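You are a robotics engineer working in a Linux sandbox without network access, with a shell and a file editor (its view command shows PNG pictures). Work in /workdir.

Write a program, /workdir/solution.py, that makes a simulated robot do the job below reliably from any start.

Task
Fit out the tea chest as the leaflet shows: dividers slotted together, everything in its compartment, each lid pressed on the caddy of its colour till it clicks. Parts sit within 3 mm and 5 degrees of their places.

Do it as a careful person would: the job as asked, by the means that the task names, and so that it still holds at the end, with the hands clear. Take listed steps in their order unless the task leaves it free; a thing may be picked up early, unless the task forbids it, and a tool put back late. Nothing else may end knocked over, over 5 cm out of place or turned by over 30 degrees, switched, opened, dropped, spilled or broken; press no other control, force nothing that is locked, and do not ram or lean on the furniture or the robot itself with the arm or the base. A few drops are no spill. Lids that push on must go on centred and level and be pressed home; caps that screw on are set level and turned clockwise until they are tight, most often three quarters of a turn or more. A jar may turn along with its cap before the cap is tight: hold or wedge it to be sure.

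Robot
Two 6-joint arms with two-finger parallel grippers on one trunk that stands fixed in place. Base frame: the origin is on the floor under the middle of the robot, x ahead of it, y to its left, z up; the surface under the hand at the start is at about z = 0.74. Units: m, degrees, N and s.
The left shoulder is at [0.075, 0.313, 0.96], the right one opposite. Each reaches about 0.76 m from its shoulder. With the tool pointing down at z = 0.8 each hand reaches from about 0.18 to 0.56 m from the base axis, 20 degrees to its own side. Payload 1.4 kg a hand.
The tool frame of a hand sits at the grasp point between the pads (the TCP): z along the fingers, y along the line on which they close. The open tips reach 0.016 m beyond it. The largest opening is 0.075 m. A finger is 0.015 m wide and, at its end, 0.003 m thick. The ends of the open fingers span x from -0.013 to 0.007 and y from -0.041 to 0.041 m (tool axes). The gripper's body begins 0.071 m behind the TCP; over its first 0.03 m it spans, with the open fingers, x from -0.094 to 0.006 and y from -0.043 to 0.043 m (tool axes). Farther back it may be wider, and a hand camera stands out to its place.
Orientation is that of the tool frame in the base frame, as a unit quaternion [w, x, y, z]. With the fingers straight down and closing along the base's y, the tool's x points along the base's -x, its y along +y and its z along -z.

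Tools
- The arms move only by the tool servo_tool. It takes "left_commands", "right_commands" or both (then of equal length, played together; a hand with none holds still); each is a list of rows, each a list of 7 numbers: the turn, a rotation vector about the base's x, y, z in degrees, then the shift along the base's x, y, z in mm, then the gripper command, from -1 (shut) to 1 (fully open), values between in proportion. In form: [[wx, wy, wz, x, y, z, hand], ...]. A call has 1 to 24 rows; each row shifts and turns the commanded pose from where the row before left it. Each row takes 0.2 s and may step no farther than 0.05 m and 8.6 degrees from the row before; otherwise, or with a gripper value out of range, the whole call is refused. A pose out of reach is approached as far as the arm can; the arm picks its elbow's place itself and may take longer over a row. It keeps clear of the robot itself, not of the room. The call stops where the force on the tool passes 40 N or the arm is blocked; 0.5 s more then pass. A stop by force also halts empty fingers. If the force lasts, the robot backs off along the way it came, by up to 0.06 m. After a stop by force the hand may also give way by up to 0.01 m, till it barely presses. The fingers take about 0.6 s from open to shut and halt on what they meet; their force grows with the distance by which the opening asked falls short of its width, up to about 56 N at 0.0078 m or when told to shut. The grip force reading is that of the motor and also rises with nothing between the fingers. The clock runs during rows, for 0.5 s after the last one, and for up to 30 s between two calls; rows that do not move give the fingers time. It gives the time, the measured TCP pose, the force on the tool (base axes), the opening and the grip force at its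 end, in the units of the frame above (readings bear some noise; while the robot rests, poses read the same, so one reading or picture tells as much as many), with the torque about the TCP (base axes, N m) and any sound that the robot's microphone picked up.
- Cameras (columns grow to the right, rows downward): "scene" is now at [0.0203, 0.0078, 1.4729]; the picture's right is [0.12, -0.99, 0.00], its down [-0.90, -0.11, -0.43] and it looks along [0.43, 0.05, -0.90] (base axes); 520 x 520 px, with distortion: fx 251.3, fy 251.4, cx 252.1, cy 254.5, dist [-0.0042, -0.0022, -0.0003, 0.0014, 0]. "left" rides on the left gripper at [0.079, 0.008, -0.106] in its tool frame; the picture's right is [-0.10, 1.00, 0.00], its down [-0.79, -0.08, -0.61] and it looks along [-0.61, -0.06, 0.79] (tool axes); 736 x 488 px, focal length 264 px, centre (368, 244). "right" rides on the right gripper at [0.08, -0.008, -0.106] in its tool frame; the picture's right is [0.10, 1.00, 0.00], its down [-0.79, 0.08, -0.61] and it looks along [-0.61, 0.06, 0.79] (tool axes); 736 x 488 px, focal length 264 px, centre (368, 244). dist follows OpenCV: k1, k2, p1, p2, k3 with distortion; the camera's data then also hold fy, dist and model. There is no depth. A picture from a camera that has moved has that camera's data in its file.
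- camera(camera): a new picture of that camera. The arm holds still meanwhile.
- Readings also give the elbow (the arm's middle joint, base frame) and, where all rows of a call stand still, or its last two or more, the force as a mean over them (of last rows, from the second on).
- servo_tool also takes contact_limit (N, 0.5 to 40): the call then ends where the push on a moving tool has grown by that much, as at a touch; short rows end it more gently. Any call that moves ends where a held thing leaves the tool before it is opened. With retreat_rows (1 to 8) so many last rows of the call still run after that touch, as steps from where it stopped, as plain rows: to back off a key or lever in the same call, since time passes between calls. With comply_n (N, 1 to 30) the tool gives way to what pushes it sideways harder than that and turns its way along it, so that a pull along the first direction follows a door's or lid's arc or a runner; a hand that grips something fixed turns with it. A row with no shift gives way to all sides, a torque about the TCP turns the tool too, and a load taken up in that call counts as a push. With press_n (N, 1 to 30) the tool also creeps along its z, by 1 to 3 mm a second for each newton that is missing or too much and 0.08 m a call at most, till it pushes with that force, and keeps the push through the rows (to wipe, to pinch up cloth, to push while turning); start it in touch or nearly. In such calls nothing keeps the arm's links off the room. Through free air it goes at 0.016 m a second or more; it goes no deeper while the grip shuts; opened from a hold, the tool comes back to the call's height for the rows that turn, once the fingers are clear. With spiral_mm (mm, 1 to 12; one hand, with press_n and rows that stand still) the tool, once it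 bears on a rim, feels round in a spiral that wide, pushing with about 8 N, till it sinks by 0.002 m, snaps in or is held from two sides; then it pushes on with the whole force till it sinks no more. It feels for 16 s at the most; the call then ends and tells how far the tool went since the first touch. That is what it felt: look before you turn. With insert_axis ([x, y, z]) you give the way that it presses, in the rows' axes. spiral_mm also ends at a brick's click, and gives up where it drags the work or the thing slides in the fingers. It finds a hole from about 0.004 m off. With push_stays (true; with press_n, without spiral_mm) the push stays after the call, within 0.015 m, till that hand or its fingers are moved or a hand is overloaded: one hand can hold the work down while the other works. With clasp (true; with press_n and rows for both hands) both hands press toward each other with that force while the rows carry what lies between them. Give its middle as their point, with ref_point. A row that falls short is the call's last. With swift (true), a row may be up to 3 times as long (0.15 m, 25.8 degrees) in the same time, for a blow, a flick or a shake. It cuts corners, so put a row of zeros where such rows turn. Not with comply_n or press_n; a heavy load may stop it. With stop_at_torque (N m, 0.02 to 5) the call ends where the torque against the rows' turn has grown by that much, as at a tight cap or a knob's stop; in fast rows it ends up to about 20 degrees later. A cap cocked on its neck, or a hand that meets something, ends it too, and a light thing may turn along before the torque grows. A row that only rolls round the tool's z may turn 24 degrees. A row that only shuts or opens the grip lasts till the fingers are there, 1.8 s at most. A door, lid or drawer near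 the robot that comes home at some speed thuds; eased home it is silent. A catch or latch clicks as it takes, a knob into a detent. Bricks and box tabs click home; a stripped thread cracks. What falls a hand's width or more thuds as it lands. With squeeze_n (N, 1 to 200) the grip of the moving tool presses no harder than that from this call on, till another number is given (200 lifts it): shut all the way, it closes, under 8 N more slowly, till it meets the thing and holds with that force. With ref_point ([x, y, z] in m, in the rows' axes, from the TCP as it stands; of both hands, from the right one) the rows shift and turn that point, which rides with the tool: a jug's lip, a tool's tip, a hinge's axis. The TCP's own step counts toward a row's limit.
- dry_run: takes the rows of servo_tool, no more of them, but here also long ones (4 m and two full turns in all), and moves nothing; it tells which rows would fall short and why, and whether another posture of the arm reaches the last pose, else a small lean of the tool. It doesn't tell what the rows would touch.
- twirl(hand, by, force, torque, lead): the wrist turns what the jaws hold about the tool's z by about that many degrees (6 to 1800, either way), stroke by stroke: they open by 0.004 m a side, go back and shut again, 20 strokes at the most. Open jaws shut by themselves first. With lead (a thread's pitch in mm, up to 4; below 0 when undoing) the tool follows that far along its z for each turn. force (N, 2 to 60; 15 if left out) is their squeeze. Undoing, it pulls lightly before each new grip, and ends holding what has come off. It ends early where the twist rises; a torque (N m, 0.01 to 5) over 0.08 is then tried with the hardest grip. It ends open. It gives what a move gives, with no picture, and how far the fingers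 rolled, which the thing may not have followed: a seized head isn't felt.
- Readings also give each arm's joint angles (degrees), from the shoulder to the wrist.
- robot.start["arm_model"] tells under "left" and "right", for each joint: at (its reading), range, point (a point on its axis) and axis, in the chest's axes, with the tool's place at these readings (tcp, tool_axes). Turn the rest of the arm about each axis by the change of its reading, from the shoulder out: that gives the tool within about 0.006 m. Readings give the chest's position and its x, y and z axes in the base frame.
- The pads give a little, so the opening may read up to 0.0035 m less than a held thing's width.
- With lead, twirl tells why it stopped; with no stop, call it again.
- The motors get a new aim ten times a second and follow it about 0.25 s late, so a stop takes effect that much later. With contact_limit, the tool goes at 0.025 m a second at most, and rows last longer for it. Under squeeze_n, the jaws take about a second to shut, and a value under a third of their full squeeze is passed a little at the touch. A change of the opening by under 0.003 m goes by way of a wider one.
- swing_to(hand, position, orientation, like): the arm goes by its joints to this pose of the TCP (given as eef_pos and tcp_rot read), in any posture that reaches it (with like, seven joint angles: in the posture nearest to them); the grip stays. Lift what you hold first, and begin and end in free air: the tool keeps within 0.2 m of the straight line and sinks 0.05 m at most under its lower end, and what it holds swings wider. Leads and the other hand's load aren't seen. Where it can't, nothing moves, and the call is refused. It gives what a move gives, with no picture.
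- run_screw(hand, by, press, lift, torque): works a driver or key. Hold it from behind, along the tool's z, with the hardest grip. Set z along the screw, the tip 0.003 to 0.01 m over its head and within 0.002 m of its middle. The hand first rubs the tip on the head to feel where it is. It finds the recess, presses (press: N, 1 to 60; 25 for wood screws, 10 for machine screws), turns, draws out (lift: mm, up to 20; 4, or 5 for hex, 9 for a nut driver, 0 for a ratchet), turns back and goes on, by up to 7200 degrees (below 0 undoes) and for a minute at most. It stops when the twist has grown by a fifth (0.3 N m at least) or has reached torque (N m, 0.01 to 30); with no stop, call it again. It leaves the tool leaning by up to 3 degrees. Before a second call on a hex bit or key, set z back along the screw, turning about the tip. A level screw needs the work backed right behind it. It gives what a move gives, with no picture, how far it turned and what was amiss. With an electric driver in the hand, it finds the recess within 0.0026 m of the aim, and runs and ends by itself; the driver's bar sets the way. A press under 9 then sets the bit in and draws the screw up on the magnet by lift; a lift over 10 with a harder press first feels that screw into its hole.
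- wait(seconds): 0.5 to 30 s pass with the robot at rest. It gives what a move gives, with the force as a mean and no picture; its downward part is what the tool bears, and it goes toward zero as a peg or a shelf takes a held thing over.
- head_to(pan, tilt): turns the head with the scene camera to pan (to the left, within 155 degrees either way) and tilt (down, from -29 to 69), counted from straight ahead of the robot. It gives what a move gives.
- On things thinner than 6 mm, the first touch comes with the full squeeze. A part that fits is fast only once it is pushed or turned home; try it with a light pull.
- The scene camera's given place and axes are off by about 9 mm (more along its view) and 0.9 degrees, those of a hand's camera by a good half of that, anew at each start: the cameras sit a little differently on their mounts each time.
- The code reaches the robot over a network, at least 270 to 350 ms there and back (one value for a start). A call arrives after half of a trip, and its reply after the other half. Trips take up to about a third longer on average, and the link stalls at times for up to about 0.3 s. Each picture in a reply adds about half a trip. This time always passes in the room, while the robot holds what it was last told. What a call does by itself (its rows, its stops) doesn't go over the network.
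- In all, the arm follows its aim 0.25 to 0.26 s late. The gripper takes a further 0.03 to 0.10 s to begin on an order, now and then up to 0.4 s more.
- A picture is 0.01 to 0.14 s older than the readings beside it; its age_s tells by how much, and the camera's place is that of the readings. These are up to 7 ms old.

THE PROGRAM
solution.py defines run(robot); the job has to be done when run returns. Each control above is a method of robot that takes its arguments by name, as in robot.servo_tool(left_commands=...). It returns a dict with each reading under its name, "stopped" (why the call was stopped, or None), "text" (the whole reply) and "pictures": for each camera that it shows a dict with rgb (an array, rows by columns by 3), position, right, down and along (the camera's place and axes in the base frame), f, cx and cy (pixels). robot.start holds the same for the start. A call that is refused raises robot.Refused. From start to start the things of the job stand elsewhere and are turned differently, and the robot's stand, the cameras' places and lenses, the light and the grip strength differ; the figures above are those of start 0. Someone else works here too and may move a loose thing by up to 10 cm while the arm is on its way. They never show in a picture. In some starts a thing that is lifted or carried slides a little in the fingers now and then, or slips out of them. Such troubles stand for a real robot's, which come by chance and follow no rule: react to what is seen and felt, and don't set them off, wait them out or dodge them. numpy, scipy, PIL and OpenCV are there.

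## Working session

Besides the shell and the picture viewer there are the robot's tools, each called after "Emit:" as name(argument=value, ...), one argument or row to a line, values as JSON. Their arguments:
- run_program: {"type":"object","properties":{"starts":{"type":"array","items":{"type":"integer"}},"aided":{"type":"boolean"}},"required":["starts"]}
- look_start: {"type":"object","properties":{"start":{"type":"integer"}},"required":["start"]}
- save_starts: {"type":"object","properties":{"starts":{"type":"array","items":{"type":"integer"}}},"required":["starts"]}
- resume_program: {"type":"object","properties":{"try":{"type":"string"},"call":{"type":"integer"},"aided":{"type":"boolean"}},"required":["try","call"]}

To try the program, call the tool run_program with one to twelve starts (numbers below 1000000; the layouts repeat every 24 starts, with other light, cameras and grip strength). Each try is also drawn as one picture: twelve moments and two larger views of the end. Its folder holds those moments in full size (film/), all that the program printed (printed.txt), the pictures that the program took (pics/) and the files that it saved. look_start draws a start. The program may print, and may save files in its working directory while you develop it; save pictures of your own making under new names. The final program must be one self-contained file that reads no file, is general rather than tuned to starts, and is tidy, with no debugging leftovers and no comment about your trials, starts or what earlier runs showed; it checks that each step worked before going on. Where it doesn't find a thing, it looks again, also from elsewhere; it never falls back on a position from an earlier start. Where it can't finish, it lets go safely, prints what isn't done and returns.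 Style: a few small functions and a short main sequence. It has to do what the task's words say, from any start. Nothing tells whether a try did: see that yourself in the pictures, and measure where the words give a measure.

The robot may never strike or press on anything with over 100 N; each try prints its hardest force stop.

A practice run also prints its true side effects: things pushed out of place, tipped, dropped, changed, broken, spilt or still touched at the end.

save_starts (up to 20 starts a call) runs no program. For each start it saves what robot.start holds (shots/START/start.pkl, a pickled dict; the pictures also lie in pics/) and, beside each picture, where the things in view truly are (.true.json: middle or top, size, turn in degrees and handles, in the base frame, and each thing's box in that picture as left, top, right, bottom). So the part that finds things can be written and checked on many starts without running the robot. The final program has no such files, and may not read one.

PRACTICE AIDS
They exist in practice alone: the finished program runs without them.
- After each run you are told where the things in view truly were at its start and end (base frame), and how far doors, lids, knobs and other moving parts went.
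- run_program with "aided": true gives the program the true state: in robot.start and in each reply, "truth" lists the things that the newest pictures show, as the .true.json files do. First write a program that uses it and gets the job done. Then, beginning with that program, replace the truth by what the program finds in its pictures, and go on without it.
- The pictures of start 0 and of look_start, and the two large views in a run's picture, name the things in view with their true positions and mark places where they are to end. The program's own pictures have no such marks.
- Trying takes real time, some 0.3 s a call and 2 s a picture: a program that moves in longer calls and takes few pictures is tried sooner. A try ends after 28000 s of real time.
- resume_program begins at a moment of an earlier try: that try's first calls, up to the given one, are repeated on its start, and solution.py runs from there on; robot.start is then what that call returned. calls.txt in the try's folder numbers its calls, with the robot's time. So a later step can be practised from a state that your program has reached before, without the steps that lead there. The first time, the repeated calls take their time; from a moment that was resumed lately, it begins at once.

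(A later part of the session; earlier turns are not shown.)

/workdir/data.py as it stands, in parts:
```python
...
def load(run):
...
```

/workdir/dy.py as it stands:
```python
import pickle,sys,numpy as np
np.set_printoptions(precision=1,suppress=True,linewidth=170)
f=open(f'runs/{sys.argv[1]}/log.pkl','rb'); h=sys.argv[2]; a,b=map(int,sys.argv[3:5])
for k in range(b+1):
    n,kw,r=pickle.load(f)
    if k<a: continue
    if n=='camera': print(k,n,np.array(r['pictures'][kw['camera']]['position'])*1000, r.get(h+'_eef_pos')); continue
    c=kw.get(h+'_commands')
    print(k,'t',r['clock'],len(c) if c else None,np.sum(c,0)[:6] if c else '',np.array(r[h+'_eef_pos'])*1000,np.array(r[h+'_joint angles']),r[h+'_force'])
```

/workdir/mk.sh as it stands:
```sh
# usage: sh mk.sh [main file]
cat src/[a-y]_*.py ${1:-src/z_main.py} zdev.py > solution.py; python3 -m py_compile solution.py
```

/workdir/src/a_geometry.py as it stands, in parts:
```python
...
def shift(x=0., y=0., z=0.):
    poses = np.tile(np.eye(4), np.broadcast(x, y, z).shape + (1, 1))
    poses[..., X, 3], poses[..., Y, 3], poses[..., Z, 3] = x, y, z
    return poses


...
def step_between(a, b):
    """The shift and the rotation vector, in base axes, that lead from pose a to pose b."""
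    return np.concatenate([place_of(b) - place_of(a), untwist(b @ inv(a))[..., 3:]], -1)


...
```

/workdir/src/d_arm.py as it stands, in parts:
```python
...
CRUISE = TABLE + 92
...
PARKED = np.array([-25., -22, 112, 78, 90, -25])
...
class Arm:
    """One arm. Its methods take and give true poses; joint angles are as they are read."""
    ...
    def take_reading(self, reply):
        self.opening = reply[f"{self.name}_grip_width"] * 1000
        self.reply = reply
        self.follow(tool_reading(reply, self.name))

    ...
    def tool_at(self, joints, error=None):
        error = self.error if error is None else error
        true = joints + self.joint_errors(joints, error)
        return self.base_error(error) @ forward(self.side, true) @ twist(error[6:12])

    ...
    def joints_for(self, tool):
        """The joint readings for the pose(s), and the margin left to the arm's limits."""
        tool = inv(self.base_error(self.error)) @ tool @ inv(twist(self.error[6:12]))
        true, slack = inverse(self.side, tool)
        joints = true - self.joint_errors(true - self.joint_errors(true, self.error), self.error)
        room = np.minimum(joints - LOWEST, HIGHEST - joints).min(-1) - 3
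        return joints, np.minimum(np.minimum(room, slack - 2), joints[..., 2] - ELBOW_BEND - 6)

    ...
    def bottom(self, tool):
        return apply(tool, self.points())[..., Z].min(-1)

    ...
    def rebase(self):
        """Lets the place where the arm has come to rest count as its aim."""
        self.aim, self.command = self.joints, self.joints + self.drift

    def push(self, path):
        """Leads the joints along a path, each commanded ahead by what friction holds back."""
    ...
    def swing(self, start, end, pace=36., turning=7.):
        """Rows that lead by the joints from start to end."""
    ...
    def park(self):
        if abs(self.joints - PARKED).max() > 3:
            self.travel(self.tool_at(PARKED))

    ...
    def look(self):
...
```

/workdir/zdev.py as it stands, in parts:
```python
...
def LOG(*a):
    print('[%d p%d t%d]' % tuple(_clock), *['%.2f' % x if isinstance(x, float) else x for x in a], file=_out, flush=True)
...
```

```bash
cd /workdir && cat > m_osc.py <<'E'

def withdraw(b): pass
def run(robot):
  for name, side in (("right", -1), ("left", 1)):
    arm = Arm(robot, name, side)
    arm.park()
    def check(tag, n=3):
        first = arm.tool; vs = [arm.look() for k in range(n)]
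        g = [cv2.cvtColor(v.rgb, cv2.COLOR_RGB2GRAY)[:200].astype('f4') for v in vs]
        LOG('RES', tag, step_between(arm.tool, first)[:3], [np.round(cv2.phaseCorrelate(x, g[-1])[0][1], 1) for x in g[:-1]], (arm.joints - arm.aim)[1:4], arm.reply[name + '_force'][0])
    for pitch in (120, 150):
        for e in (60, 48, 40, 34, 29):
            q = np.array([[-5, a, e, pitch - a - e, 88, -3] for a in np.arange(90, 0, -.5)])
            q = q[np.argmax(arm.bottom(arm.tool_at(q)) > CRUISE + 50)]
            d = np.array([0, 1, 0, 1, 0, 0]) * -2.
            try:
                arm.push(arm.swing(arm.aim, q))
                arm.push(list(np.linspace(q, q + d, 12)[1:]) + list(np.linspace(q + d, q, 12)[1:]))
            except Setback as s: pass
            check('%s %d %d' % (name, pitch, e))
            arm.rebase()
    try: arm.park()
    except Setback: pass
E
sh mk.sh m_osc.py; python3 dy.py 029_start115 right 27 85 | grep -v camera | cut -c1-170
```

```text
27 t 75.2 19 [  -6.7   24.1   -6.9 -243.1 -106.1  136. ] [ 522.4 -416.7 1007. ] [-13.7  23.5   0.   74.1  48.   87.5 -14.6] [3.1, -0.8, 0.9]
28 t 79.7 18 [   1.3   23.9   -2.8 -313.4   26.6   10.6] [ 209.1 -392.4 1020.5] [-25.2 -22.4   0.  112.4  78.3  90.5 -25.2] [1.3, -0.6, 0.4]
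29 t 84.8 21 [   7.7  -47.8   12.9  559.9   74.4 -147.3] [ 772.9 -320.5  892.4] [-3.7 75.7  0.  22.7 21.2 79.6 -6.4] [-9.8, 0.9, 0.3]
33 t 88.2 23 [  -7.5   20.7   -8.  -258.4  -99.2  197. ] [ 742.4 -320.4  808.1] [-3.8 77.2  0.  31.7 21.4 79.6 -6.5] [7.5, -0.5, -0.4]
34 t 92.3 14 [-0.3 -8.3  0.6 24.7  1.3 63.5] [ 763.9 -319.7  857.4] [-3.8 75.2  0.  29.4 18.4 79.1 -6.6] [14.5, -1.5, -0.3]
38 t 99.3 22 [  -7.1   21.2   -8.2 -242.2  -95.9  172.5] [ 529.  -414.  1045.4] [-14.3  22.9   0.   67.5  51.7  84.  -15.9] [6.1, -2.0, 4.2]
39 t 103.8 18 [  -0.9   22.5   -4.3 -305.6   23.6   12.7] [ 220.7 -392.2 1055.6] [-24.8 -21.6   0.  103.9  82.   89.2 -25.3] [-0.4, -1.2, 1.5]
40 t 105.1 2 [0. 0. 0. 0. 0. 0.] [ 220.7 -392.2 1055.6] [-24.8 -21.6   0.  103.9  82.   89.2 -25.3] [-0.1, 0.0, 1.2]
41 t 110.8 24 [   7.4  -41.6   11.3  523.8   58.  -145.5] [ 741.9 -335.6  915. ] [-5.  63.1  0.  39.7 20.7 79.8 -7.7] [3.6, -0.8, 0.2]
42 t 114.4 15 [  1.   -1.9   1.   24.6  16.2 -36.9] [ 759.4 -320.   851.1] [-3.8 75.2  0.  29.7 19.6 79.1 -6.6] [11.5, -0.2, -1.2]
46 t 121.5 22 [  -7.3   20.9   -8.2 -241.7  -98.3  173.3] [ 522.  -416.2 1036.1] [-14.7  22.9   0.   68.9  52.3  84.1 -16.5] [2.8, -0.5, 1.3]
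47 t 126.0 18 [  -1.    22.2   -4.2 -303.5   23.6   13.5] [ 219.3 -394.7 1052.5] [-25.5 -21.4   0.  104.4  81.8  89.1 -26.2] [0.0, 0.1, 0.6]
48 t 127.3 2 [0. 0. 0. 0. 0. 0.] [ 219.3 -394.7 1052.5] [-25.5 -21.4   0.  104.4  81.8  89.1 -26.2] [0.2, 0.5, 0.3]
49 t 133.0 24 [  3.8 -33.1   7.6 440.   10.  -77.8] [ 655.8 -387.2  976.5] [ -9.7  44.5   0.   53.8  34.7  82.  -11.9] [-7.9, 2.0, -1.2]
50 t 138.9 24 [  4.4 -10.8   4.7 108.1  66.8 -98.2] [ 763.8 -321.   875.7] [-3.8 73.3  0.  29.7 19.1 79.4 -6.8] [1.4, 0.8, -1.6]
51 t 140.4 3 [-0.  -0.  -0.   1.6 -0.2 -3.3] [ 752.7 -318.7  834.1] [-3.7 76.4  0.  29.4 21.4 79.4 -6.8] [4.4, -1.2, -1.1]
55 t 147.4 22 [  -7.2   20.9   -8.3 -241.8  -99.6  172.5] [ 519.6 -417.9 1024.4] [-14.8  23.    0.   70.9  51.2  84.6 -16.3] [-0.7, 0.3, -2.5]
56 t 151.9 18 [  -0.8   22.2   -4.3 -304.5   23.6   13. ] [ 215.8 -394.7 1041.6] [-25.6 -22.1   0.  107.4  80.3  89.5 -26.2] [-0.1, 0.5, 0.9]
57 t 153.2 2 [-0.  0. -0.  0.  0.  0.] [ 215.7 -394.8 1041.5] [-25.6 -22.1   0.  107.4  80.3  89.5 -26.2] [1.5, 0.5, 1.0]
58 t 157.7 18 [   1.6  -26.6   -8.3  469.6  -25.8 -168.7] [ 686.7 -422.4  892.3] [-10.6  65.7   0.   30.8  41.6  91.3  -0.8] [-19.2, 2.5, -1.7]
62 t 160.9 3 [-0.1 -0.7  0.  -0.7  0.2  5.4] [ 676.9 -419.5  859.7] [-10.6  68.5   0.   30.5  43.4  91.3  -0.8] [16.0, -2.4, 1.1]
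63 t 166.6 24 [   0.1   30.1    7.9 -470.8   29.3  136.7] [ 215.1 -391.6 1017.4] [-24.6 -21.5   0.  112.6  77.1  90.2 -24.2] [2.0, -0.6, 2.3]
64 t 172.3 24 [  -0.1  -28.8   -7.6  468.2  -29.7 -143.5] [ 679.2 -423.1  870.4] [-10.8  68.5   0.   28.6  44.4  91.3  -0.9] [-10.7, 1.9, -1.4]
65 t 173.7 2 [-0.  -0.  -0.   1.3 -0.3 -1. ] [ 662.1 -419.7  831.1] [-10.8  71.4   0.   29.3  46.9  91.4  -0.9] [-3.8, 0.5, -3.9]
69 t 177.7 7 [ -0.   -0.1   0.  -17.3   3.6  56.2] [ 655.5 -418.1  908. ] [-10.8  62.2   0.   31.3  50.6  91.4  -0.9] [12.0, -2.3, 2.2]
70 t 183.2 23 [  -0.8   21.2    8.7 -432.7   24.   141.2] [ 225.3 -394.  1055.5] [-26.  -21.2   0.  103.7  81.   87.6 -25.8] [0.4, 0.1, 0.6]
71 t 184.5 2 [ 0. -0. -0.  0.  0.  0.] [ 225.3 -394.  1055.5] [-26.  -21.3   0.  103.7  81.   87.6 -25.8] [0.2, -0.3, 1.0]
72 t 190.2 24 [   0.   -22.6   -8.1  437.1  -34.  -154.3] [ 662.4 -429.5  903.4] [-11.6  60.9   0.   35.9  44.8  91.3  -2.4] [8.8, -1.1, 0.4]
73 t 193.8 14 [  0.6  -1.   -0.4  22.2   6.2 -28.3] [ 669.3 -420.3  844.3] [-10.7  70.5   0.   29.1  45.7  91.7  -0.9] [7.5, -1.2, -0.9]
77 t 197.5 6 [ -0.   -0.1   0.  -15.1   3.3  43. ] [ 661.9 -418.9  902.1] [-10.7  62.6   0.   32.4  48.   91.7  -0.9] [11.9, -2.1, 1.7]
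78 t 203.2 24 [  -0.3   23.8    8.4 -444.2   25.5  140.8] [ 218.4 -393.5 1046.6] [-26.2 -21.7   0.  105.9  80.9  88.2 -25.8] [1.4, -0.7, -0.2]
79 t 204.4 2 [-0. -0.  0.  0.  0.  0.] [ 218.4 -393.5 1046.6] [-26.2 -21.7   0.  105.9  80.9  88.2 -25.8] [2.2, -0.4, 0.7]
80 t 210.1 24 [ -1.5 -19.1  -6.5 372.3 -50.5 -82.8] [ 589.4 -446.1  965.6] [-14.6  44.1   0.   50.4  51.9  90.8  -7.4] [13.0, -3.0, 3.3]
81 t 216.1 24 [  1.8  -6.2  -1.7  93.9  22.2 -90.8] [ 671.  -419.6  845.7] [-10.6  70.    0.   29.8  44.9  91.6  -0.8] [12.2, -2.5, 1.9]
85 t 219.8 6 [ -0.   -0.1   0.  -15.2   3.3  49.6] [ 655.6 -416.6  897.3] [-10.6  62.4   0.   33.1  49.1  91.6  -0.8] [3.2, -1.3, 0.4]
```

Emit:
run_program(
  starts=[140,115],
  aided=true,
)

```text
start 140: the program ran to its end; ended at 197 s after 106 calls; force stops 0; side effects: none; picture: runs/030_start140/film.png
truly, at the start (base frame, m): long divider middle [0.538, 0.196, 0.767], turned 0.0 degrees; short divider middle [0.458, 0.238, 0.767], turned 0.0 degrees; short divider middle [0.458, 0.288, 0.767], turned 0.0 degrees; short divider middle [0.458, 0.338, 0.767], turned 0.0 degrees; short divider middle [0.458, 0.388, 0.767], turned 0.0 degrees; green tea caddy middle [0.366, -0.355, 0.775], turned 164.0 degrees; yellow tea caddy middle [0.432, -0.453, 0.778], turned -78.0 degrees; red tea caddy middle [0.681, -0.431, 0.778], turned -150.0 degrees; blue tea caddy middle [0.76, -0.323, 0.77], turned -70.0 degrees; purple tea caddy middle [0.578, -0.289, 0.778], turned -90.0 degrees; honey jar middle [0.581, 0.274, 0.777], turned 89.0 degrees; creamer jar middle [0.771, 0.297, 0.769], turned -65.0 degrees; pink sugar carton middle [0.454, 0.484, 0.769], turned 4.0 degrees; creamer jar middle [0.63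, 0.499, 0.769], turned -64.0 degrees; honey jar middle [0.732, 0.438, 0.769], turned -4.0 degrees; green caddy lid middle [0.567, -0.394, 0.756], turned -98.0 degrees
truly, at the end (base frame, m): long divider middle [0.538, 0.196, 0.767], turned 0.0 degrees; short divider middle [0.458, 0.238, 0.767], turned 0.0 degrees; short divider middle [0.458, 0.288, 0.767], turned 0.0 degrees; short divider middle [0.458, 0.338, 0.767], turned 0.0 degrees; short divider middle [0.458, 0.388, 0.767], turned 0.0 degrees; green tea caddy middle [0.366, -0.355, 0.775], turned 164.0 degrees; yellow tea caddy middle [0.432, -0.453, 0.778], turned -78.0 degrees; red tea caddy middle [0.681, -0.431, 0.778], turned -150.0 degrees; blue tea caddy middle [0.76, -0.323, 0.77], turned -70.0 degrees; purple tea caddy middle [0.578, -0.289, 0.778], turned -90.0 degrees; honey jar middle [0.581, 0.274, 0.777], turned 89.0 degrees; creamer jar middle [0.771, 0.297, 0.769], turned -65.0 degrees; pink sugar carton middle [0.454, 0.484, 0.769], turned 4.0 degrees; creamer jar middle [0.63, 0.499, 0.769], turned -64.0 degrees; honey jar middle [0.732, 0.438, 0.769], turned -4.0 degrees; green caddy lid middle [0.567, -0.394, 0.756], turned -98.0 degrees

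start 115: the program ran to its end; ended at 203 s after 106 calls; force stops 0; side effects: none; picture: runs/030_start115/film.png
truly, at the start (base frame, m): long divider middle [0.538, 0.096, 0.767], turned 0.0 degrees; short divider middle [0.458, 0.138, 0.767], turned 0.0 degrees; short divider middle [0.458, 0.188, 0.767], turned 0.0 degrees; short divider middle [0.458, 0.238, 0.767], turned 0.0 degrees; short divider middle [0.458, 0.288, 0.767], turned 0.0 degrees; green tea caddy middle [0.414, -0.577, 0.774], turned 22.0 degrees; yellow tea caddy middle [0.706, -0.607, 0.77], turned -57.0 degrees; red tea caddy middle [0.797, -0.386, 0.77], turned 7.0 degrees; blue tea caddy middle [0.52, -0.641, 0.77], turned -16.0 degrees; purple tea caddy middle [0.368, -0.46, 0.775], turned 79.0 degrees; honey jar middle [0.671, 0.285, 0.777], turned 96.0 degrees; creamer jar middle [0.732, 0.183, 0.769], turned -160.0 degrees; pink sugar carton middle [0.568, 0.201, 0.777], turned -20.0 degrees; creamer jar middle [0.54, 0.398, 0.769], turned 168.0 degrees; honey jar middle [0.728, 0.391, 0.769], turned 114.0 degrees; green caddy lid middle [0.511, -0.54, 0.756], turned 22.0 degrees
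truly, at the end (base frame, m): long divider middle [0.538, 0.096, 0.767], turned 0.0 degrees; short divider middle [0.458, 0.138, 0.767], turned 0.0 degrees; short divider middle [0.458, 0.188, 0.767], turned 0.0 degrees; short divider middle [0.458, 0.238, 0.767], turned 0.0 degrees; short divider middle [0.458, 0.288, 0.767], turned 0.0 degrees; green tea caddy middle [0.414, -0.577, 0.774], turned 22.0 degrees; yellow tea caddy middle [0.706, -0.607, 0.77], turned -57.0 degrees; red tea caddy middle [0.797, -0.386, 0.77], turned 7.0 degrees; blue tea caddy middle [0.52, -0.641, 0.77], turned -16.0 degrees; purple tea caddy middle [0.368, -0.46, 0.775], turned 79.0 degrees; honey jar middle [0.671, 0.285, 0.777], turned 96.0 degrees; creamer jar middle [0.732, 0.183, 0.769], turned -160.0 degrees; pink sugar carton middle [0.568, 0.201, 0.777], turned -20.0 degrees; creamer jar middle [0.54, 0.398, 0.769], turned 168.0 degrees; honey jar middle [0.728, 0.391, 0.769], turned 114.0 degrees; green caddy lid middle [0.511, -0.54, 0.756], turned 22.0 degrees
```

```bash
cd /workdir && for s in 140 115; do echo $s; grep -E "RES|TEXT|Trace" runs/030_start$s/out.txt | sed 's/np.float64//g' | cut -c1-120; done
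```

```text
140
[6 p3 t12] RES right 120 60 [ 1.03 -0.36 -0.34] [(0.0), (0.0)] [-0.41  0.56 -0.19] -4.60
[11 p6 t21] RES right 120 48 [ 0.9   0.14 -0.03] [(0.1), (0.0)] [ 0.27 -0.88  0.45] -3.90
[16 p9 t29] RES right 120 40 [ 0.93  0.03 -0.28] [(-0.1), (-0.0)] [-0.15  1.21 -0.69] -11.40
[21 p12 t37] RES right 120 34 [ 0.98 -0.24  0.03] [(0.0), (-0.0)] [ 0.06  0.1  -0.16] 1.20
[26 p15 t46] RES right 120 29 [ 1.62 -0.03  2.01] [(-0.3), (-0.2)] [-1.34  2.73 -1.52] -7.40
[31 p18 t56] RES right 150 60 [ 0.36  0.   -0.36] [(0.0), (0.0)] [ 0.41 -1.09  1.14] -2.20
[36 p21 t64] RES right 150 48 [ 0.52 -0.1  -0.26] [(0.0), (0.0)] [ 0.12 -0.7   0.13] -0.40
[41 p24 t72] RES right 150 40 [ 0.7  -0.07 -0.04] [(0.0), (0.0)] [-0.64  1.46 -0.97] -1.40
[46 p27 t81] RES right 150 34 [1.87 0.03 3.26] [(-0.2), (-0.1)] [ 1.2  -1.01  1.17] 13.60
[51 p30 t89] RES right 150 29 [ 0.39  0.16 -0.33] [(-0.3), (-0.1)] [-1.22  1.71 -1.59] -9.30
[59 p33 t112] RES left 120 60 [1.03 0.63 0.3 ] [(0.1), (0.0)] [-0.57  0.98 -1.1 ] 0.90
[64 p36 t120] RES left 120 48 [1.   0.88 0.26] [(0.1), (0.0)] [-0.17  0.07  0.24] -2.60
[69 p39 t128] RES left 120 40 [ 0.96 -0.33 -0.21] [(-0.1), (-0.0)] [ 0.33 -0.13  0.37] -5.30
[74 p42 t137] RES left 120 34 [ 0.79  0.69 -0.31] [(0.0), (0.0)] [-0.11  0.02 -0.3 ] -2.40
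[79 p45 t145] RES left 120 29 [ 1.16 -0.07 -0.23] [(0.1), (0.0)] [-0.64  1.86 -0.97] 2.00
[84 p48 t154] RES left 150 60 [ 0.7   0.62 -0.61] [(0.1), (0.0)] [-0.11 -0.17  0.38] -0.20
[89 p51 t163] RES left 150 48 [ 0.46  0.08 -0.58] [(-0.0), (-0.0)] [ 0.46 -1.14  0.5 ] -4.70
[94 p54 t171] RES left 150 40 [ 0.6   0.67 -0.96] [(-0.1), (-0.0)] [ 0.02  0.66 -0.34] -14.70
[99 p57 t180] RES left 150 34 [ 0.03 -0.53 -0.12] [(3.9), (0.0)] [ 0.41 -1.02  0.53] -15.70
[104 p60 t188] RES left 150 29 [0.92 0.56 0.64] [(0.0), (0.0)] [-0.56  1.31 -0.83] 14.00
115
[6 p3 t14] RES right 120 60 [ 0.15 -0.31  0.91] [(0.0), (-0.0)] [-0.27  0.35 -0.31] -4.40
[11 p6 t22] RES right 120 48 [ 0.43 -0.02  0.72] [(0.1), (0.0)] [ 0.02  0.12 -0.15] -1.20
[16 p9 t31] RES right 120 40 [-0.19 -0.33  0.61] [(-0.2), (-0.1)] [ 0.56 -0.82  0.96] -7.70
[21 p12 t39] RES right 120 34 [0.22 1.75 1.13] [(0.1), (0.0)] [-0.3   1.04 -1.08] 10.20
[26 p15 t48] RES right 120 29 [ 0.19 -0.2   0.41] [(-0.2), (-0.1)] [-0.02  0.43 -0.03] -5.50
[31 p18 t58] RES right 150 60 [ 0.45 -0.22  0.9 ] [(0.0), (0.0)] [-0.09 -0.52  0.95] 7.10
[36 p21 t66] RES right 150 48 [ 0.19 -0.07  0.63] [(0.0), (0.0)] [-0.08 -0.62 -0.04] -3.90
[41 p24 t75] RES right 150 40 [0.34 0.02 0.48] [(-0.0), (0.0)] [ 0.25 -0.37  0.32] -4.80
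[46 p27 t83] RES right 150 34 [ 0.03 -0.37  0.41] [(-0.1), (-0.0)] [-0.52  1.09 -0.8 ] -6.40
[51 p30 t92] RES right 150 29 [ 1.4  -0.12  3.31] [(0.0), (-0.0)] [ 0.09  0.81 -0.25] 14.90
[59 p33 t116] RES left 120 60 [0.61 0.12 0.04] [(0.1), (0.1)] [ 0.03 -0.34  0.12] -0.10
[64 p36 t124] RES left 120 48 [ 0.64 -0.47  0.81] [(0.0), (0.0)] [-0.14  0.35 -0.19] 13.70
[69 p39 t133] RES left 120 40 [ 0.62  0.45 -0.45] [(0.0), (-0.0)] [-0.25  0.7  -0.61] -5.00
[74 p42 t141] RES left 120 34 [ 0.69 -0.87 -1.13] [(-0.0), (-0.0)] [0.19 0.27 0.13] -16.20
[79 p45 t150] RES left 120 29 [ 1.49 -0.21  0.03] [(0.2), (-0.1)] [ 0.62 -0.5   0.47] 13.90
[84 p48 t159] RES left 150 60 [ 0.32 -0.45 -0.15] [(0.0), (0.0)] [-0.55 -0.51  0.66] -2.70
[89 p51 t168] RES left 150 48 [ 0.35  0.03 -0.09] [(0.0), (-0.0)] [ 0.29 -0.82  0.28] -1.70
[94 p54 t176] RES left 150 40 [ 0.67 -0.45  0.28] [(0.1), (0.0)] [-0.96  1.87 -1.26] 3.40
[99 p57 t185] RES left 150 34 [ 0.47 -0.34  0.01] [(0.0), (0.0)] [ 0.84 -1.5   0.67] 2.00
[104 p60 t193] RES left 150 29 [-0.96 -0.61 -2.96] [(0.2), (0.1)] [ 0.3  -0.73  0.6 ] -9.50
```

```bash
cd /workdir && cat > m_osc.py <<'E'

def withdraw(b): pass
def run(robot):
    arm = Arm(robot, "right", -1)
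    arm.park()
    for goal, up in (([-3.8,75.2,31.7,14.8,79.4,-6.7], 25), ([-3.8,75.2,31.7,14.8,79.4,-6.7], 85), ([-10.7,68,34.6,38.1,91.4,-0.8], 25)):
        pose = shift(z=25) @ arm.tool_at(np.array(goal))
        q = arm.joints_for(pose)[0] - [0, (up - 25) / 12, 0, 0, 0, 0]
        path = arm.swing(arm.aim, q)
        try: arm.push(path)
        except Setback as s: pass
        LOG('RES aim', q, np.delete(arm.reply['right_joint angles'], 2) - q)
        for k in range(14):
            r = robot.wait(seconds=.5 + .07 * (k % 5))
            LOG('RES', r['clock'], np.delete(r['right_joint angles'], 2) - q, r['right_force'], r['right_wrist_torque'], r['right_eef_pos'][2])
        arm.take_reading(r)
        try: arm.push(arm.swing(arm.aim, PARKED)); arm.push([PARKED]); arm.rebase(); arm.park()
        except Setback: pass
E
sh mk.sh m_osc.py
```

```text
(no output)
```

Emit:
run_program(
  starts=[140,115],
  aided=true,
)

```text
start 140: the program ran to its end; ended at 96 s after 49 calls; force stops 0; side effects: none; picture: runs/031_start140/film.png
truly, at the start (base frame, m): long divider middle [0.538, 0.196, 0.767], turned 0.0 degrees; short divider middle [0.458, 0.238, 0.767], turned 0.0 degrees; short divider middle [0.458, 0.288, 0.767], turned 0.0 degrees; short divider middle [0.458, 0.338, 0.767], turned 0.0 degrees; short divider middle [0.458, 0.388, 0.767], turned 0.0 degrees; green tea caddy middle [0.366, -0.355, 0.775], turned 164.0 degrees; yellow tea caddy middle [0.432, -0.453, 0.778], turned -78.0 degrees; red tea caddy middle [0.681, -0.431, 0.778], turned -150.0 degrees; blue tea caddy middle [0.76, -0.323, 0.77], turned -70.0 degrees; purple tea caddy middle [0.578, -0.289, 0.778], turned -90.0 degrees; honey jar middle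 [0.581, 0.274, 0.777], turned 89.0 degrees; creamer jar middle [0.771, 0.297, 0.769], turned -65.0 degrees; pink sugar carton middle [0.454, 0.484, 0.769], turned 4.0 degrees; creamer jar middle [0.63, 0.499, 0.769], turned -64.0 degrees; honey jar middle [0.732, 0.438, 0.769], turned -4.0 degrees; green caddy lid middle [0.567, -0.394, 0.756], turned -98.0 degrees
truly, at the end (base frame, m): long divider middle [0.538, 0.196, 0.767], turned 0.0 degrees; short divider middle [0.458, 0.238, 0.767], turned 0.0 degrees; short divider middle [0.458, 0.288, 0.767], turned 0.0 degrees; short divider middle [0.458, 0.338, 0.767], turned 0.0 degrees; short divider middle [0.458, 0.388, 0.767], turned 0.0 degrees; green tea caddy middle [0.366, -0.355, 0.775], turned 164.0 degrees; yellow tea caddy middle [0.432, -0.453, 0.778], turned -78.0 degrees; red tea caddy middle [0.681, -0.431, 0.778], turned -150.0 degrees; blue tea caddy middle [0.76, -0.323, 0.77], turned -70.0 degrees; purple tea caddy middle [0.578, -0.289, 0.778], turned -90.0 degrees; honey jar middle [0.581, 0.274, 0.777], turned 89.0 degrees; creamer jar middle [0.771, 0.297, 0.769], turned -65.0 degrees; pink sugar carton middle [0.454, 0.484, 0.769], turned 4.0 degrees; creamer jar middle [0.63, 0.499, 0.769], turned -64.0 degrees; honey jar middle [0.732, 0.438, 0.769], turned -4.0 degrees; green caddy lid middle [0.567, -0.394, 0.756], turned -98.0 degrees

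start 115: the program ran to its end; ended at 105 s after 54 calls; force stops 2, the hardest at 40 N; side effects: none; picture: runs/031_start115/film.png
truly, at the start (base frame, m): long divider middle [0.538, 0.096, 0.767], turned 0.0 degrees; short divider middle [0.458, 0.138, 0.767], turned 0.0 degrees; short divider middle [0.458, 0.188, 0.767], turned 0.0 degrees; short divider middle [0.458, 0.238, 0.767], turned 0.0 degrees; short divider middle [0.458, 0.288, 0.767], turned 0.0 degrees; green tea caddy middle [0.414, -0.577, 0.774], turned 22.0 degrees; yellow tea caddy middle [0.706, -0.607, 0.77], turned -57.0 degrees; red tea caddy middle [0.797, -0.386, 0.77], turned 7.0 degrees; blue tea caddy middle [0.52, -0.641, 0.77], turned -16.0 degrees; purple tea caddy middle [0.368, -0.46, 0.775], turned 79.0 degrees; honey jar middle [0.671, 0.285, 0.777], turned 96.0 degrees; creamer jar middle [0.732, 0.183, 0.769], turned -160.0 degrees; pink sugar carton middle [0.568, 0.201, 0.777], turned -20.0 degrees; creamer jar middle [0.54, 0.398, 0.769], turned 168.0 degrees; honey jar middle [0.728, 0.391, 0.769], turned 114.0 degrees; green caddy lid middle [0.511, -0.54, 0.756], turned 22.0 degrees
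truly, at the end (base frame, m): long divider middle [0.538, 0.096, 0.767], turned 0.0 degrees; short divider middle [0.458, 0.138, 0.767], turned 0.0 degrees; short divider middle [0.458, 0.188, 0.767], turned 0.0 degrees; short divider middle [0.458, 0.238, 0.767], turned 0.0 degrees; short divider middle [0.458, 0.288, 0.767], turned 0.0 degrees; green tea caddy middle [0.414, -0.577, 0.774], turned 22.0 degrees; yellow tea caddy middle [0.706, -0.607, 0.77], turned -57.0 degrees; red tea caddy middle [0.797, -0.386, 0.77], turned 7.0 degrees; blue tea caddy middle [0.52, -0.641, 0.77], turned -16.0 degrees; purple tea caddy middle [0.368, -0.46, 0.775], turned 79.0 degrees; honey jar middle [0.671, 0.285, 0.777], turned 96.0 degrees; creamer jar middle [0.732, 0.183, 0.769], turned -160.0 degrees; pink sugar carton middle [0.568, 0.201, 0.777], turned -20.0 degrees; creamer jar middle [0.54, 0.398, 0.769], turned 168.0 degrees; honey jar middle [0.728, 0.391, 0.769], turned 114.0 degrees; green caddy lid middle [0.511, -0.54, 0.756], turned 22.0 degrees
```

```bash
cd /workdir && for s in 140 115; do echo $s; grep -E "RES|TEXT|Trace" runs/031_start$s/out.txt | sed -E 's/np.float64//g; s/  +/ /g; s/^\[[^]]*\]//' | cut -c1-120; done
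```

```text
140
 TEXT stopped in row 20 (right hand): the arm was blocked; the commanded pose is now the measured one
 RES aim [-3.8 74.62 27.18 19.9 79.4 -6.7 ] [ 0.1 5.38 -4.88 4.2 0. 0. ]
 RES 9.80 [ 0.1 5.08 -4.58 4.3 0. 0. ] [12.5, -1.0, -2.9] [0.02, 0.15, -0.01] 0.84
 RES 11.30 [ 0.1 5.08 -4.58 3.6 0. 0. ] [12.2, -1.3, -2.8] [0.02, 0.18, 0.0] 0.84
 RES 12.70 [ 0.1 5.08 -4.58 3.6 -0.1 0. ] [11.8, -1.0, -2.9] [0.0, 0.15, 0.01] 0.84
 RES 14.30 [ 0.1 5.08 -4.08 3.6 -0.1 0. ] [12.0, 0.4, -2.7] [0.03, 0.13, -0.02] 0.84
 RES 15.90 [ 0.1 4.98 -3.98 3.6 -0.1 0. ] [10.8, -0.2, -2.5] [0.0, 0.12, 0.01] 0.84
 RES 17.30 [ 0.1 4.98 -3.98 3.6 -0.1 0. ] [11.4, -0.6, -3.1] [0.0, 0.15, 0.02] 0.84
 RES 18.70 [ 0.1 4.98 -3.98 3.6 -0.1 0. ] [11.1, -0.9, -2.5] [-0.03, 0.16, 0.02] 0.84
 RES 20.20 [ 0.1 4.98 -3.98 3.6 -0.1 0. ] [10.9, -1.3, -2.6] [0.01, 0.14, -0.02] 0.84
 RES 21.70 [ 0.1 4.88 -3.88 3.5 -0.1 0. ] [11.6, -0.1, -1.8] [0.01, 0.15, -0.02] 0.84
 RES 23.40 [ 0.1 4.88 -3.88 3.5 -0.1 0. ] [10.9, -0.4, -1.5] [-0.02, 0.13, -0.02] 0.84
 RES 24.70 [ 0.1 4.88 -3.88 3.5 -0.1 0. ] [10.9, -1.6, -1.9] [0.05, 0.12, 0.01] 0.84
 RES 26.20 [ 0.1 4.88 -3.88 3.5 -0.1 0. ] [11.4, -1.0, -2.2] [-0.01, 0.16, 0.0] 0.84
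 RES 27.60 [ 0.1 4.78 -3.78 3.5 -0.1 0. ] [10.4, -0.8, -1.9] [0.0, 0.12, 0.01] 0.84
 RES 29.20 [ 0.1 4.78 -3.78 3.5 -0.1 0. ] [9.3, -0.8, -1.9] [0.02, 0.13, -0.01] 0.84
 TEXT stopped in row 20 (right hand): the arm was blocked; the commanded pose is now the measured one
 RES aim [-3.8 69.62 27.18 19.9 79.4 -6.7 ] [ 0.4 1.48 -2.68 3.2 0. 0.1 ]
 RES 40.80 [ 0.3 2.38 -3.38 3.6 -0.1 0.1 ] [13.0, -0.8, -0.9] [-0.03, 0.16, -0.02] 0.92
 RES 42.20 [ 0.3 2.38 -3.38 2.9 -0.1 0.1 ] [12.8, -1.7, -0.5] [-0.05, 0.14, -0.04] 0.92
 RES 43.70 [ 0.4 2.38 -3.38 2.9 -0.1 0.1 ] [12.6, -0.9, -0.5] [-0.05, 0.12, 0.03] 0.92
 RES 45.20 [ 0.4 2.38 -2.88 2.9 -0.1 0.1 ] [12.8, -1.1, -1.0] [0.03, 0.15, -0.02] 0.92
 RES 46.90 [ 0.4 2.28 -2.88 2.9 -0.1 0.1 ] [11.8, -1.9, -0.3] [-0.01, 0.13, 0.03] 0.92
 RES 48.20 [ 0.4 2.28 -2.88 2.9 -0.1 0.1 ] [11.9, -0.7, -0.6] [-0.03, 0.12, 0.0] 0.92
 RES 49.70 [ 0.4 2.28 -2.78 2.9 -0.1 0.1 ] [11.9, -2.2, -0.8] [-0.03, 0.12, 0.03] 0.92
 RES 51.10 [ 0.4 2.28 -2.78 2.9 -0.1 0.1 ] [11.8, -1.5, -0.6] [0.0, 0.15, 0.0] 0.92
 RES 52.70 [ 0.4 2.28 -2.78 2.8 -0.1 0.1 ] [11.9, -1.0, -1.3] [-0.02, 0.09, 0.02] 0.92
 RES 54.30 [ 0.4 2.18 -2.68 2.8 -0.1 0.1 ] [10.9, -1.1, -0.6] [-0.02, 0.13, 0.01] 0.92
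 RES 55.70 [ 0.4 2.18 -2.68 2.8 -0.1 0.1 ] [10.8, -0.1, -0.7] [-0.04, 0.12, 0.01] 0.92
 RES 57.10 [ 0.4 2.18 -2.68 2.8 -0.1 0.1 ] [10.7, -0.5, -1.0] [0.02, 0.13, -0.01] 0.92
 RES 58.60 [ 0.4 2.18 -2.68 2.8 -0.1 0.1 ] [11.1, 0.0, -0.4] [-0.01, 0.15, 0.04] 0.92
 RES 60.10 [ 0.4 2.08 -2.58 2.8 -0.1 0.1 ] [10.2, -0.7, 0.7] [-0.02, 0.11, 0.03] 0.92
 TEXT stopped in row 20 (right hand): the arm was blocked; the commanded pose is now the measured one
 TEXT stopped in row 17 (right hand): the arm was blocked; the commanded pose is now the measured one
 RES aim [-10.7 69.13 26.66 44.91 91.4 -0.8 ] [ 0.4 6.97 -10.66 7.49 0.7 0.3 ]
 RES 71.70 [ 0.4 7.67 -10.06 7.49 0.8 0.3 ] [5.3, -0.3, -2.7] [0.07, 0.16, 0.02] 0.84
 RES 73.20 [ 0.4 6.57 -10.06 6.49 0.8 0.3 ] [4.3, -2.3, -2.2] [0.03, 0.13, 0.01] 0.86
 RES 74.60 [ 0.4 6.57 -10.06 6.39 0.8 0.3 ] [4.6, -0.4, -2.4] [0.03, 0.14, 0.03] 0.86
 RES 76.20 [ 0.4 6.57 -9.56 6.39 0.8 0.3 ] [4.5, -0.6, -2.8] [0.08, 0.08, -0.01] 0.85
 RES 77.80 [ 0.4 6.57 -9.56 6.39 0.8 0.3 ] [4.3, -1.1, -2.6] [0.06, 0.13, 0.0] 0.85
 RES 79.20 [ 0.4 6.47 -9.56 6.39 0.8 0.3 ] [4.7, -0.5, -2.5] [0.04, 0.13, -0.01] 0.85
 RES 80.60 [ 0.4 6.47 -9.46 6.39 0.8 0.3 ] [4.8, -1.1, -1.6] [0.02, 0.13, 0.0] 0.85
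 RES 82.00 [ 0.4 6.47 -9.46 6.39 0.8 0.3 ] [4.5, -1.5, -1.0] [0.01, 0.12, 0.02] 0.85
 RES 83.60 [ 0.4 6.47 -9.46 6.39 0.8 0.3 ] [4.3, -0.2, -1.6] [0.05, 0.12, 0.01] 0.85
 RES 85.20 [ 0.4 6.47 -9.36 6.29 0.8 0.3 ] [4.5, -0.8, -1.6] [0.02, 0.11, 0.0] 0.85
 RES 86.60 [ 0.4 6.37 -9.36 6.29 0.8 0.3 ] [4.3, -1.1, -2.2] [-0.01, 0.1, 0.04] 0.85
 RES 88.00 [ 0.4 6.37 -9.36 6.29 0.8 0.3 ] [5.0, -0.7, -2.6] [0.07, 0.13, 0.0] 0.85
 RES 89.50 [ 0.4 6.37 -9.36 6.29 0.8 0.3 ] [4.5, -1.7, -1.6] [0.05, 0.15, 0.02] 0.85
 RES 91.10 [ 0.4 6.37 -9.26 6.29 0.8 0.3 ] [3.4, -0.2, -1.0] [0.0, 0.1, 0.01] 0.85
 TEXT stopped in row 17 (right hand): the arm was blocked; the commanded pose is now the measured one
115
 RES aim [-3.8 74.62 27.18 19.9 79.4 -6.7 ] [ 0.2 -3.02 3.92 -3.3 -0.1 -0.1 ]
 RES 10.80 [ 0.2 -2.62 3.82 -2.6 -0.1 -0.1 ] [-18.6, 0.6, -0.6] [-0.08, -0.09, -0.02] 0.89
 RES 12.30 [ 0.2 -2.62 3.32 -2.6 -0.1 -0.1 ] [-15.8, 0.8, -0.1] [-0.06, -0.12, -0.01] 0.89
 RES 13.80 [ 0.2 -2.62 3.32 -2.6 -0.1 -0.1 ] [-16.1, 0.7, -0.3] [-0.06, -0.13, -0.06] 0.89
 RES 15.40 [ 0.2 -2.62 3.22 -2.6 -0.1 -0.1 ] [-16.9, 1.2, 0.1] [-0.04, -0.14, -0.01] 0.89
 RES 17.10 [ 0.2 -2.52 3.22 -2.6 -0.1 -0.1 ] [-15.9, 1.3, -0.9] [-0.04, -0.16, 0.03] 0.89
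 RES 18.50 [ 0.2 -2.52 3.12 -2.6 -0.1 -0.1 ] [-16.5, 1.1, 0.3] [-0.05, -0.13, -0.01] 0.89
 RES 20.00 [ 0.2 -2.52 3.12 -2.5 -0.1 -0.1 ] [-15.2, 0.9, 0.5] [-0.03, -0.14, -0.02] 0.89
 RES 21.50 [ 0.2 -2.52 3.12 -2.5 -0.1 -0.1 ] [-16.6, 1.4, -0.4] [-0.03, -0.16, 0.02] 0.89
 RES 23.10 [ 0.2 -2.52 3.02 -2.5 -0.1 -0.1 ] [-15.0, 1.1, -0.2] [-0.03, -0.14, -0.02] 0.89
 RES 24.80 [ 0.2 -2.42 3.02 -2.5 -0.1 -0.1 ] [-14.4, 0.0, -0.2] [-0.05, -0.08, -0.03] 0.89
 RES 26.10 [ 0.2 -2.42 2.92 -2.5 -0.1 -0.1 ] [-13.9, 1.4, 1.3] [-0.03, -0.04, -0.03] 0.89
 RES 27.60 [ 0.2 -2.42 2.92 -2.5 -0.1 -0.1 ] [-14.9, 1.2, 0.9] [-0.05, -0.13, -0.04] 0.89
 RES 29.10 [ 0.2 -2.42 2.92 -2.5 -0.1 -0.1 ] [-13.5, 1.0, 1.5] [-0.06, -0.11, -0.04] 0.89
 RES 30.70 [ 0.2 -2.42 2.92 -2.5 -0.1 -0.1 ] [-12.6, 1.7, -0.6] [-0.05, -0.1, 0.0] 0.89
 RES aim [-3.8 69.62 27.18 19.9 79.4 -6.7 ] [ 0.5 -0.02 -1.38 -0.5 0.6 0.2 ]
 RES 43.20 [ 0.5 0.98 -0.48 -0.2 0.6 0.2 ] [-11.3, 0.2, -1.6] [-0.03, -0.06, 0.01] 0.93
 TEXT stopped (right hand): the force on the tool passed its limit at 40 N (the readings are from after the stop); the c
 RES 44.40 [0.5 1.68 3.12 0.1 0.7 0.2 ] [0.2, -0.7, 0.1] [0.01, 0.07, 0.02] 0.89
 RES 45.90 [0.5 3.58 3.12 0.5 0.6 0.2 ] [18.0, -1.0, -1.7] [0.02, 0.11, 0.01] 0.87
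 RES 47.50 [0.5 3.48 3.12 0.5 0.6 0.2 ] [16.9, -1.3, -1.5] [0.02, 0.1, -0.01] 0.87
 RES 49.30 [0.5 3.48 3.12 0.5 0.6 0.2 ] [16.9, -0.7, -1.8] [0.03, 0.11, -0.01] 0.87
 RES 50.70 [0.5 3.48 3.22 0.5 0.6 0.2 ] [16.6, -2.3, -2.1] [0.01, 0.14, 0.02] 0.87
 RES 52.20 [0.5 3.38 3.22 0.5 0.6 0.2 ] [16.4, -1.5, -2.0] [0.02, 0.15, -0.02] 0.87
 RES 53.70 [0.5 3.38 3.22 0.5 0.6 0.2 ] [16.5, -1.4, -1.3] [0.01, 0.12, -0.01] 0.87
 RES 55.20 [0.5 3.38 3.22 0.5 0.6 0.2 ] [15.4, -0.7, -1.8] [0.01, 0.11, -0.03] 0.87
 RES 57.00 [0.5 3.28 3.32 0.5 0.6 0.2 ] [14.5, -0.6, -1.9] [0.01, 0.11, 0.01] 0.87
 RES 58.40 [0.5 3.28 3.32 0.5 0.6 0.2 ] [13.8, -1.0, -1.7] [0.0, 0.11, 0.02] 0.87
 RES 59.90 [0.5 3.28 3.32 0.5 0.6 0.2 ] [16.0, -0.5, -1.0] [0.01, 0.07, -0.01] 0.87
 RES 61.40 [0.5 3.18 3.42 0.5 0.6 0.2 ] [14.6, -1.3, -2.0] [-0.02, 0.11, 0.01] 0.87
 RES 63.00 [0.5 3.18 3.42 0.4 0.6 0.2 ] [14.9, -1.0, -0.5] [-0.04, 0.12, -0.01] 0.87
 RES aim [-10.7 69.13 26.66 44.91 91.4 -0.8 ] [ 0.3 1.57 -3.76 0.09 0.2 0.1 ]
 RES 77.30 [ 0.3 0.77 -2.06 0.19 0.2 0.1 ] [-16.8, 2.7, -1.3] [-0.01, -0.07, 0.02] 0.88
 TEXT stopped (right hand): the force on the tool passed its limit at 40 N (the readings are from after the stop); the c
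 RES 78.50 [0.2 2.07 1.94 1.39 0.1 0.1 ] [4.4, 0.0, -1.6] [0.0, 0.07, 0.02] 0.84
 RES 79.90 [0.2 3.17 1.64 1.69 0.1 0.1 ] [7.9, -2.3, -2.9] [0.01, 0.1, 0.01] 0.83
 RES 81.50 [0.2 3.17 1.64 1.59 0.1 0.1 ] [7.3, -2.1, -3.3] [0.02, 0.09, -0.01] 0.83
 RES 83.20 [0.2 3.17 1.64 1.59 0.1 0.1 ] [6.9, -1.4, -2.5] [0.03, 0.12, 0.01] 0.83
 RES 84.70 [0.2 3.07 1.64 1.59 0.1 0.1 ] [7.9, -1.6, -2.2] [0.03, 0.12, 0.0] 0.83
 RES 86.20 [0.2 3.07 1.64 1.59 0.1 0.1 ] [7.1, -2.4, -1.7] [0.04, 0.09, 0.01] 0.83
 RES 87.70 [0.2 3.07 1.64 1.59 0.1 0.1 ] [6.5, -1.5, -0.8] [-0.02, 0.1, -0.01] 0.83
 RES 89.30 [0.2 3.07 1.64 1.59 0.1 0.1 ] [6.3, -1.0, -1.8] [-0.01, 0.13, -0.02] 0.83
 RES 91.00 [0.2 2.97 1.64 1.59 0.1 0.1 ] [7.7, -1.4, -2.2] [-0.01, 0.12, -0.01] 0.83
 RES 92.30 [0.2 2.97 1.64 1.59 0.1 0.1 ] [6.8, -0.8, -2.1] [0.03, 0.12, -0.01] 0.83
 RES 93.80 [0.2 2.97 1.64 1.59 0.1 0.1 ] [6.4, -1.2, -2.6] [-0.02, 0.1, 0.0] 0.83
 RES 95.30 [0.2 2.97 1.64 1.59 0.1 0.1 ] [6.0, -1.3, -2.2] [0.02, 0.08, 0.0] 0.83
 RES 96.90 [0.2 2.87 1.64 1.59 0.1 0.1 ] [5.6, -1.2, -1.6] [0.01, 0.13, 0.0] 0.83
```

```bash
cd /workdir && python3 - <<'E'
import cv2,glob,numpy as np,json
np.set_printoptions(precision=1,suppress=True)
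for run in ('029_start140','029_start115'):
  fs=sorted(glob.glob(f'runs/{run}/pics/*right.png'))[1:]
  for a in (0,12,24):
    G=[cv2.imread(f,0)[:200].astype('f4') for f in fs[a:a+12]]
    for k,f in enumerate(fs[a:a+12]):
        j=json.load(open(f[:-3]+'json'))
        print(run[-3:],a+k,'px %.1f'%cv2.phaseCorrelate(G[k],G[5])[0][1],np.array(j['position'])*1000,'pitch %.1f'%np.degrees(np.arcsin(j['along'][2])), j.get('age_s'), end=' | ' if k%3<2 else '\n')
    print()
E
```

```text
140 0 px -68.1 [ 626.7 -332.5  842.4] pitch 3.0 0.022 | 140 1 px 60.5 [ 629.5 -332.7  844.4] pitch 3.9 0.039 | 140 2 px 55.8 [ 630.  -332.7  844.4] pitch 4.0 0.037
140 3 px 0.4 [ 632.5 -334.6  861.9] pitch 5.2 0.026 | 140 4 px -0.4 [ 634.7 -334.8  862.8] pitch 5.9 0.034 | 140 5 px 0.0 [ 633.2 -334.7  860. ] pitch 5.4 0.032
140 6 px 5.3 [ 632.7 -332.2  862. ] pitch 5.3 0.048 | 140 7 px -1.8 [ 631.9 -332.1  860.6] pitch 5.0 0.022 | 140 8 px -1.8 [ 631.8 -332.1  860.6] pitch 5.0 0.03
140 9 px 1.4 [ 634.  -334.4  869.7] pitch 6.9 0.05 | 140 10 px 1.4 [ 633.9 -334.4  869.6] pitch 6.8 0.025 | 140 11 px 1.2 [ 633.9 -334.4  869.6] pitch 6.8 0.022

140 12 px 8.7 [ 620.  -345.9  823.5] pitch -0.7 0.039 | 140 13 px -3.8 [ 622.8 -346.1  828.9] pitch 0.3 0.047 | 140 14 px 0.4 [ 624.8 -346.1  835.8] pitch 1.1 0.044
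140 15 px 0.3 [ 641.9 -348.   873.7] pitch 8.4 0.022 | 140 16 px 0.1 [ 641.3 -348.   872.3] pitch 8.1 0.03 | 140 17 px 0.0 [ 640.  -347.8  869.8] pitch 7.7 0.047
140 18 px 14.5 [ 640.1 -349.4  869.4] pitch 7.8 0.023 | 140 19 px -16.4 [ 637.4 -349.6  861.3] pitch 6.5 0.03 | 140 20 px -15.9 [ 637.3 -349.5  861.2] pitch 6.4 0.038
140 21 px 12.2 [ 638.4 -347.3  849.7] pitch 5.5 0.044 | 140 22 px -0.6 [ 640.7 -346.4  850.8] pitch 6.2 0.018 | 140 23 px -0.4 [ 642.7 -347.5  854.9] pitch 6.9 0.049

140 24 px -16.9 [ 547.8 -400.6  888.5] pitch -17.6 0.037 | 140 25 px 26.3 [ 549.6 -401.1  892.8] pitch -16.7 0.044 | 140 26 px 27.2 [ 549.1 -401.   892.8] pitch -16.8 0.042
140 27 px -97.5 [ 546.1 -402.   884.6] pitch -18.0 0.043 | 140 28 px 52.7 [ 546.1 -402.   884.7] pitch -18.0 0.018 | 140 29 px 0.0 [ 546.1 -402.   884.8] pitch -18.0 0.039
140 30 px 4.4 [ 556.1 -404.4  896.2] pitch -14.0 0.043 | 140 31 px -44.0 [ 555.9 -404.3  895.9] pitch -14.0 0.051 | 140 32 px -36.3 [ 554.9 -404.   894.3] pitch -14.5 0.025
140 33 px 42.0 [ 557.6 -405.   902.9] pitch -13.3 0.048 | 140 34 px -4.4 [ 557.4 -405.   902.4] pitch -13.4 0.022 | 140 35 px -41.1 [ 557.4 -405.   902.4] pitch -13.4 0.02

115 0 px -44.7 [ 626.5 -334.8  853.9] pitch 4.1 0.062 | 115 1 px 4.6 [ 631.7 -333.5  861.3] pitch 5.5 0.092 | 115 2 px 4.6 [ 631.7 -333.5  861.4] pitch 5.6 0.061
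115 3 px -0.3 [ 630.8 -334.6  857.5] pitch 5.2 0.071 | 115 4 px -0.1 [ 630.9 -334.6  857.6] pitch 5.3 0.084 | 115 5 px 0.0 [ 630.9 -334.6  857.6] pitch 5.3 0.067
115 6 px 2.8 [ 633.3 -335.1  855.4] pitch 5.0 0.082 | 115 7 px -3.4 [ 634.9 -335.3  856.7] pitch 5.4 0.085 | 115 8 px -3.4 [ 634.9 -335.3  856.7] pitch 5.4 0.087
115 9 px 3.0 [ 634.5 -333.1  863.1] pitch 6.3 0.075 | 115 10 px 3.0 [ 634.5 -333.1  863.2] pitch 6.3 0.091 | 115 11 px 3.1 [ 634.5 -333.1  863.2] pitch 6.3 0.074

115 12 px -33.3 [ 644.9 -347.8  877.8] pitch 8.7 0.067 | 115 13 px -24.4 [ 641.1 -347.2  870.1] pitch 7.3 0.07 | 115 14 px -47.2 [ 618.7 -346.7  821.3] pitch -0.4 0.062
115 15 px -0.2 [ 628.9 -346.9  833.8] pitch 2.9 0.064 | 115 16 px -0.1 [ 629.  -346.9  834.2] pitch 3.0 0.093 | 115 17 px 0.0 [ 629.  -346.9  834.2] pitch 3.0 0.089
115 18 px 3.8 [ 626.9 -347.6  832.1] pitch 2.3 0.074 | 115 19 px -7.7 [ 627.2 -347.6  831.7] pitch 2.4 0.09 | 115 20 px -7.0 [ 626.2 -348.   834.1] pitch 2.3 0.069
115 21 px 5.9 [ 627.6 -346.4  836.8] pitch 2.5 0.078 | 115 22 px -0.2 [ 627.3 -346.8  835.2] pitch 2.3 0.081 | 115 23 px -0.1 [ 627.3 -346.8  835.3] pitch 2.3 0.074

115 24 px -0.2 [ 554.4 -403.5  911.5] pitch -12.4 0.072 | 115 25 px 0.2 [ 554.5 -403.5  911.8] pitch -12.4 0.078 | 115 26 px 0.3 [ 554.6 -403.5  911.8] pitch -12.4 0.08
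115 27 px -0.6 [ 538.8 -402.3  874.4] pitch -20.7 0.077 | 115 28 px -0.1 [ 538.9 -402.3  874.5] pitch -20.6 0.069 | 115 29 px 0.0 [ 539.  -402.3  874.5] pitch -20.6 0.085
115 30 px -0.1 [ 547.2 -403.1  884.3] pitch -17.5 0.073 | 115 31 px 24.5 [ 546.2 -402.8  882.3] pitch -18.0 0.069 | 115 32 px 24.6 [ 546.2 -402.8  882.4] pitch -18.0 0.068
115 33 px 7.3 [ 541.  -401.3  872.9] pitch -20.1 0.083 | 115 34 px 14.1 [ 543.4 -401.9  877.7] pitch -18.9 0.065 | 115 35 px 13.0 [ 543.3 -401.9  877.6] pitch -18.9 0.071
```

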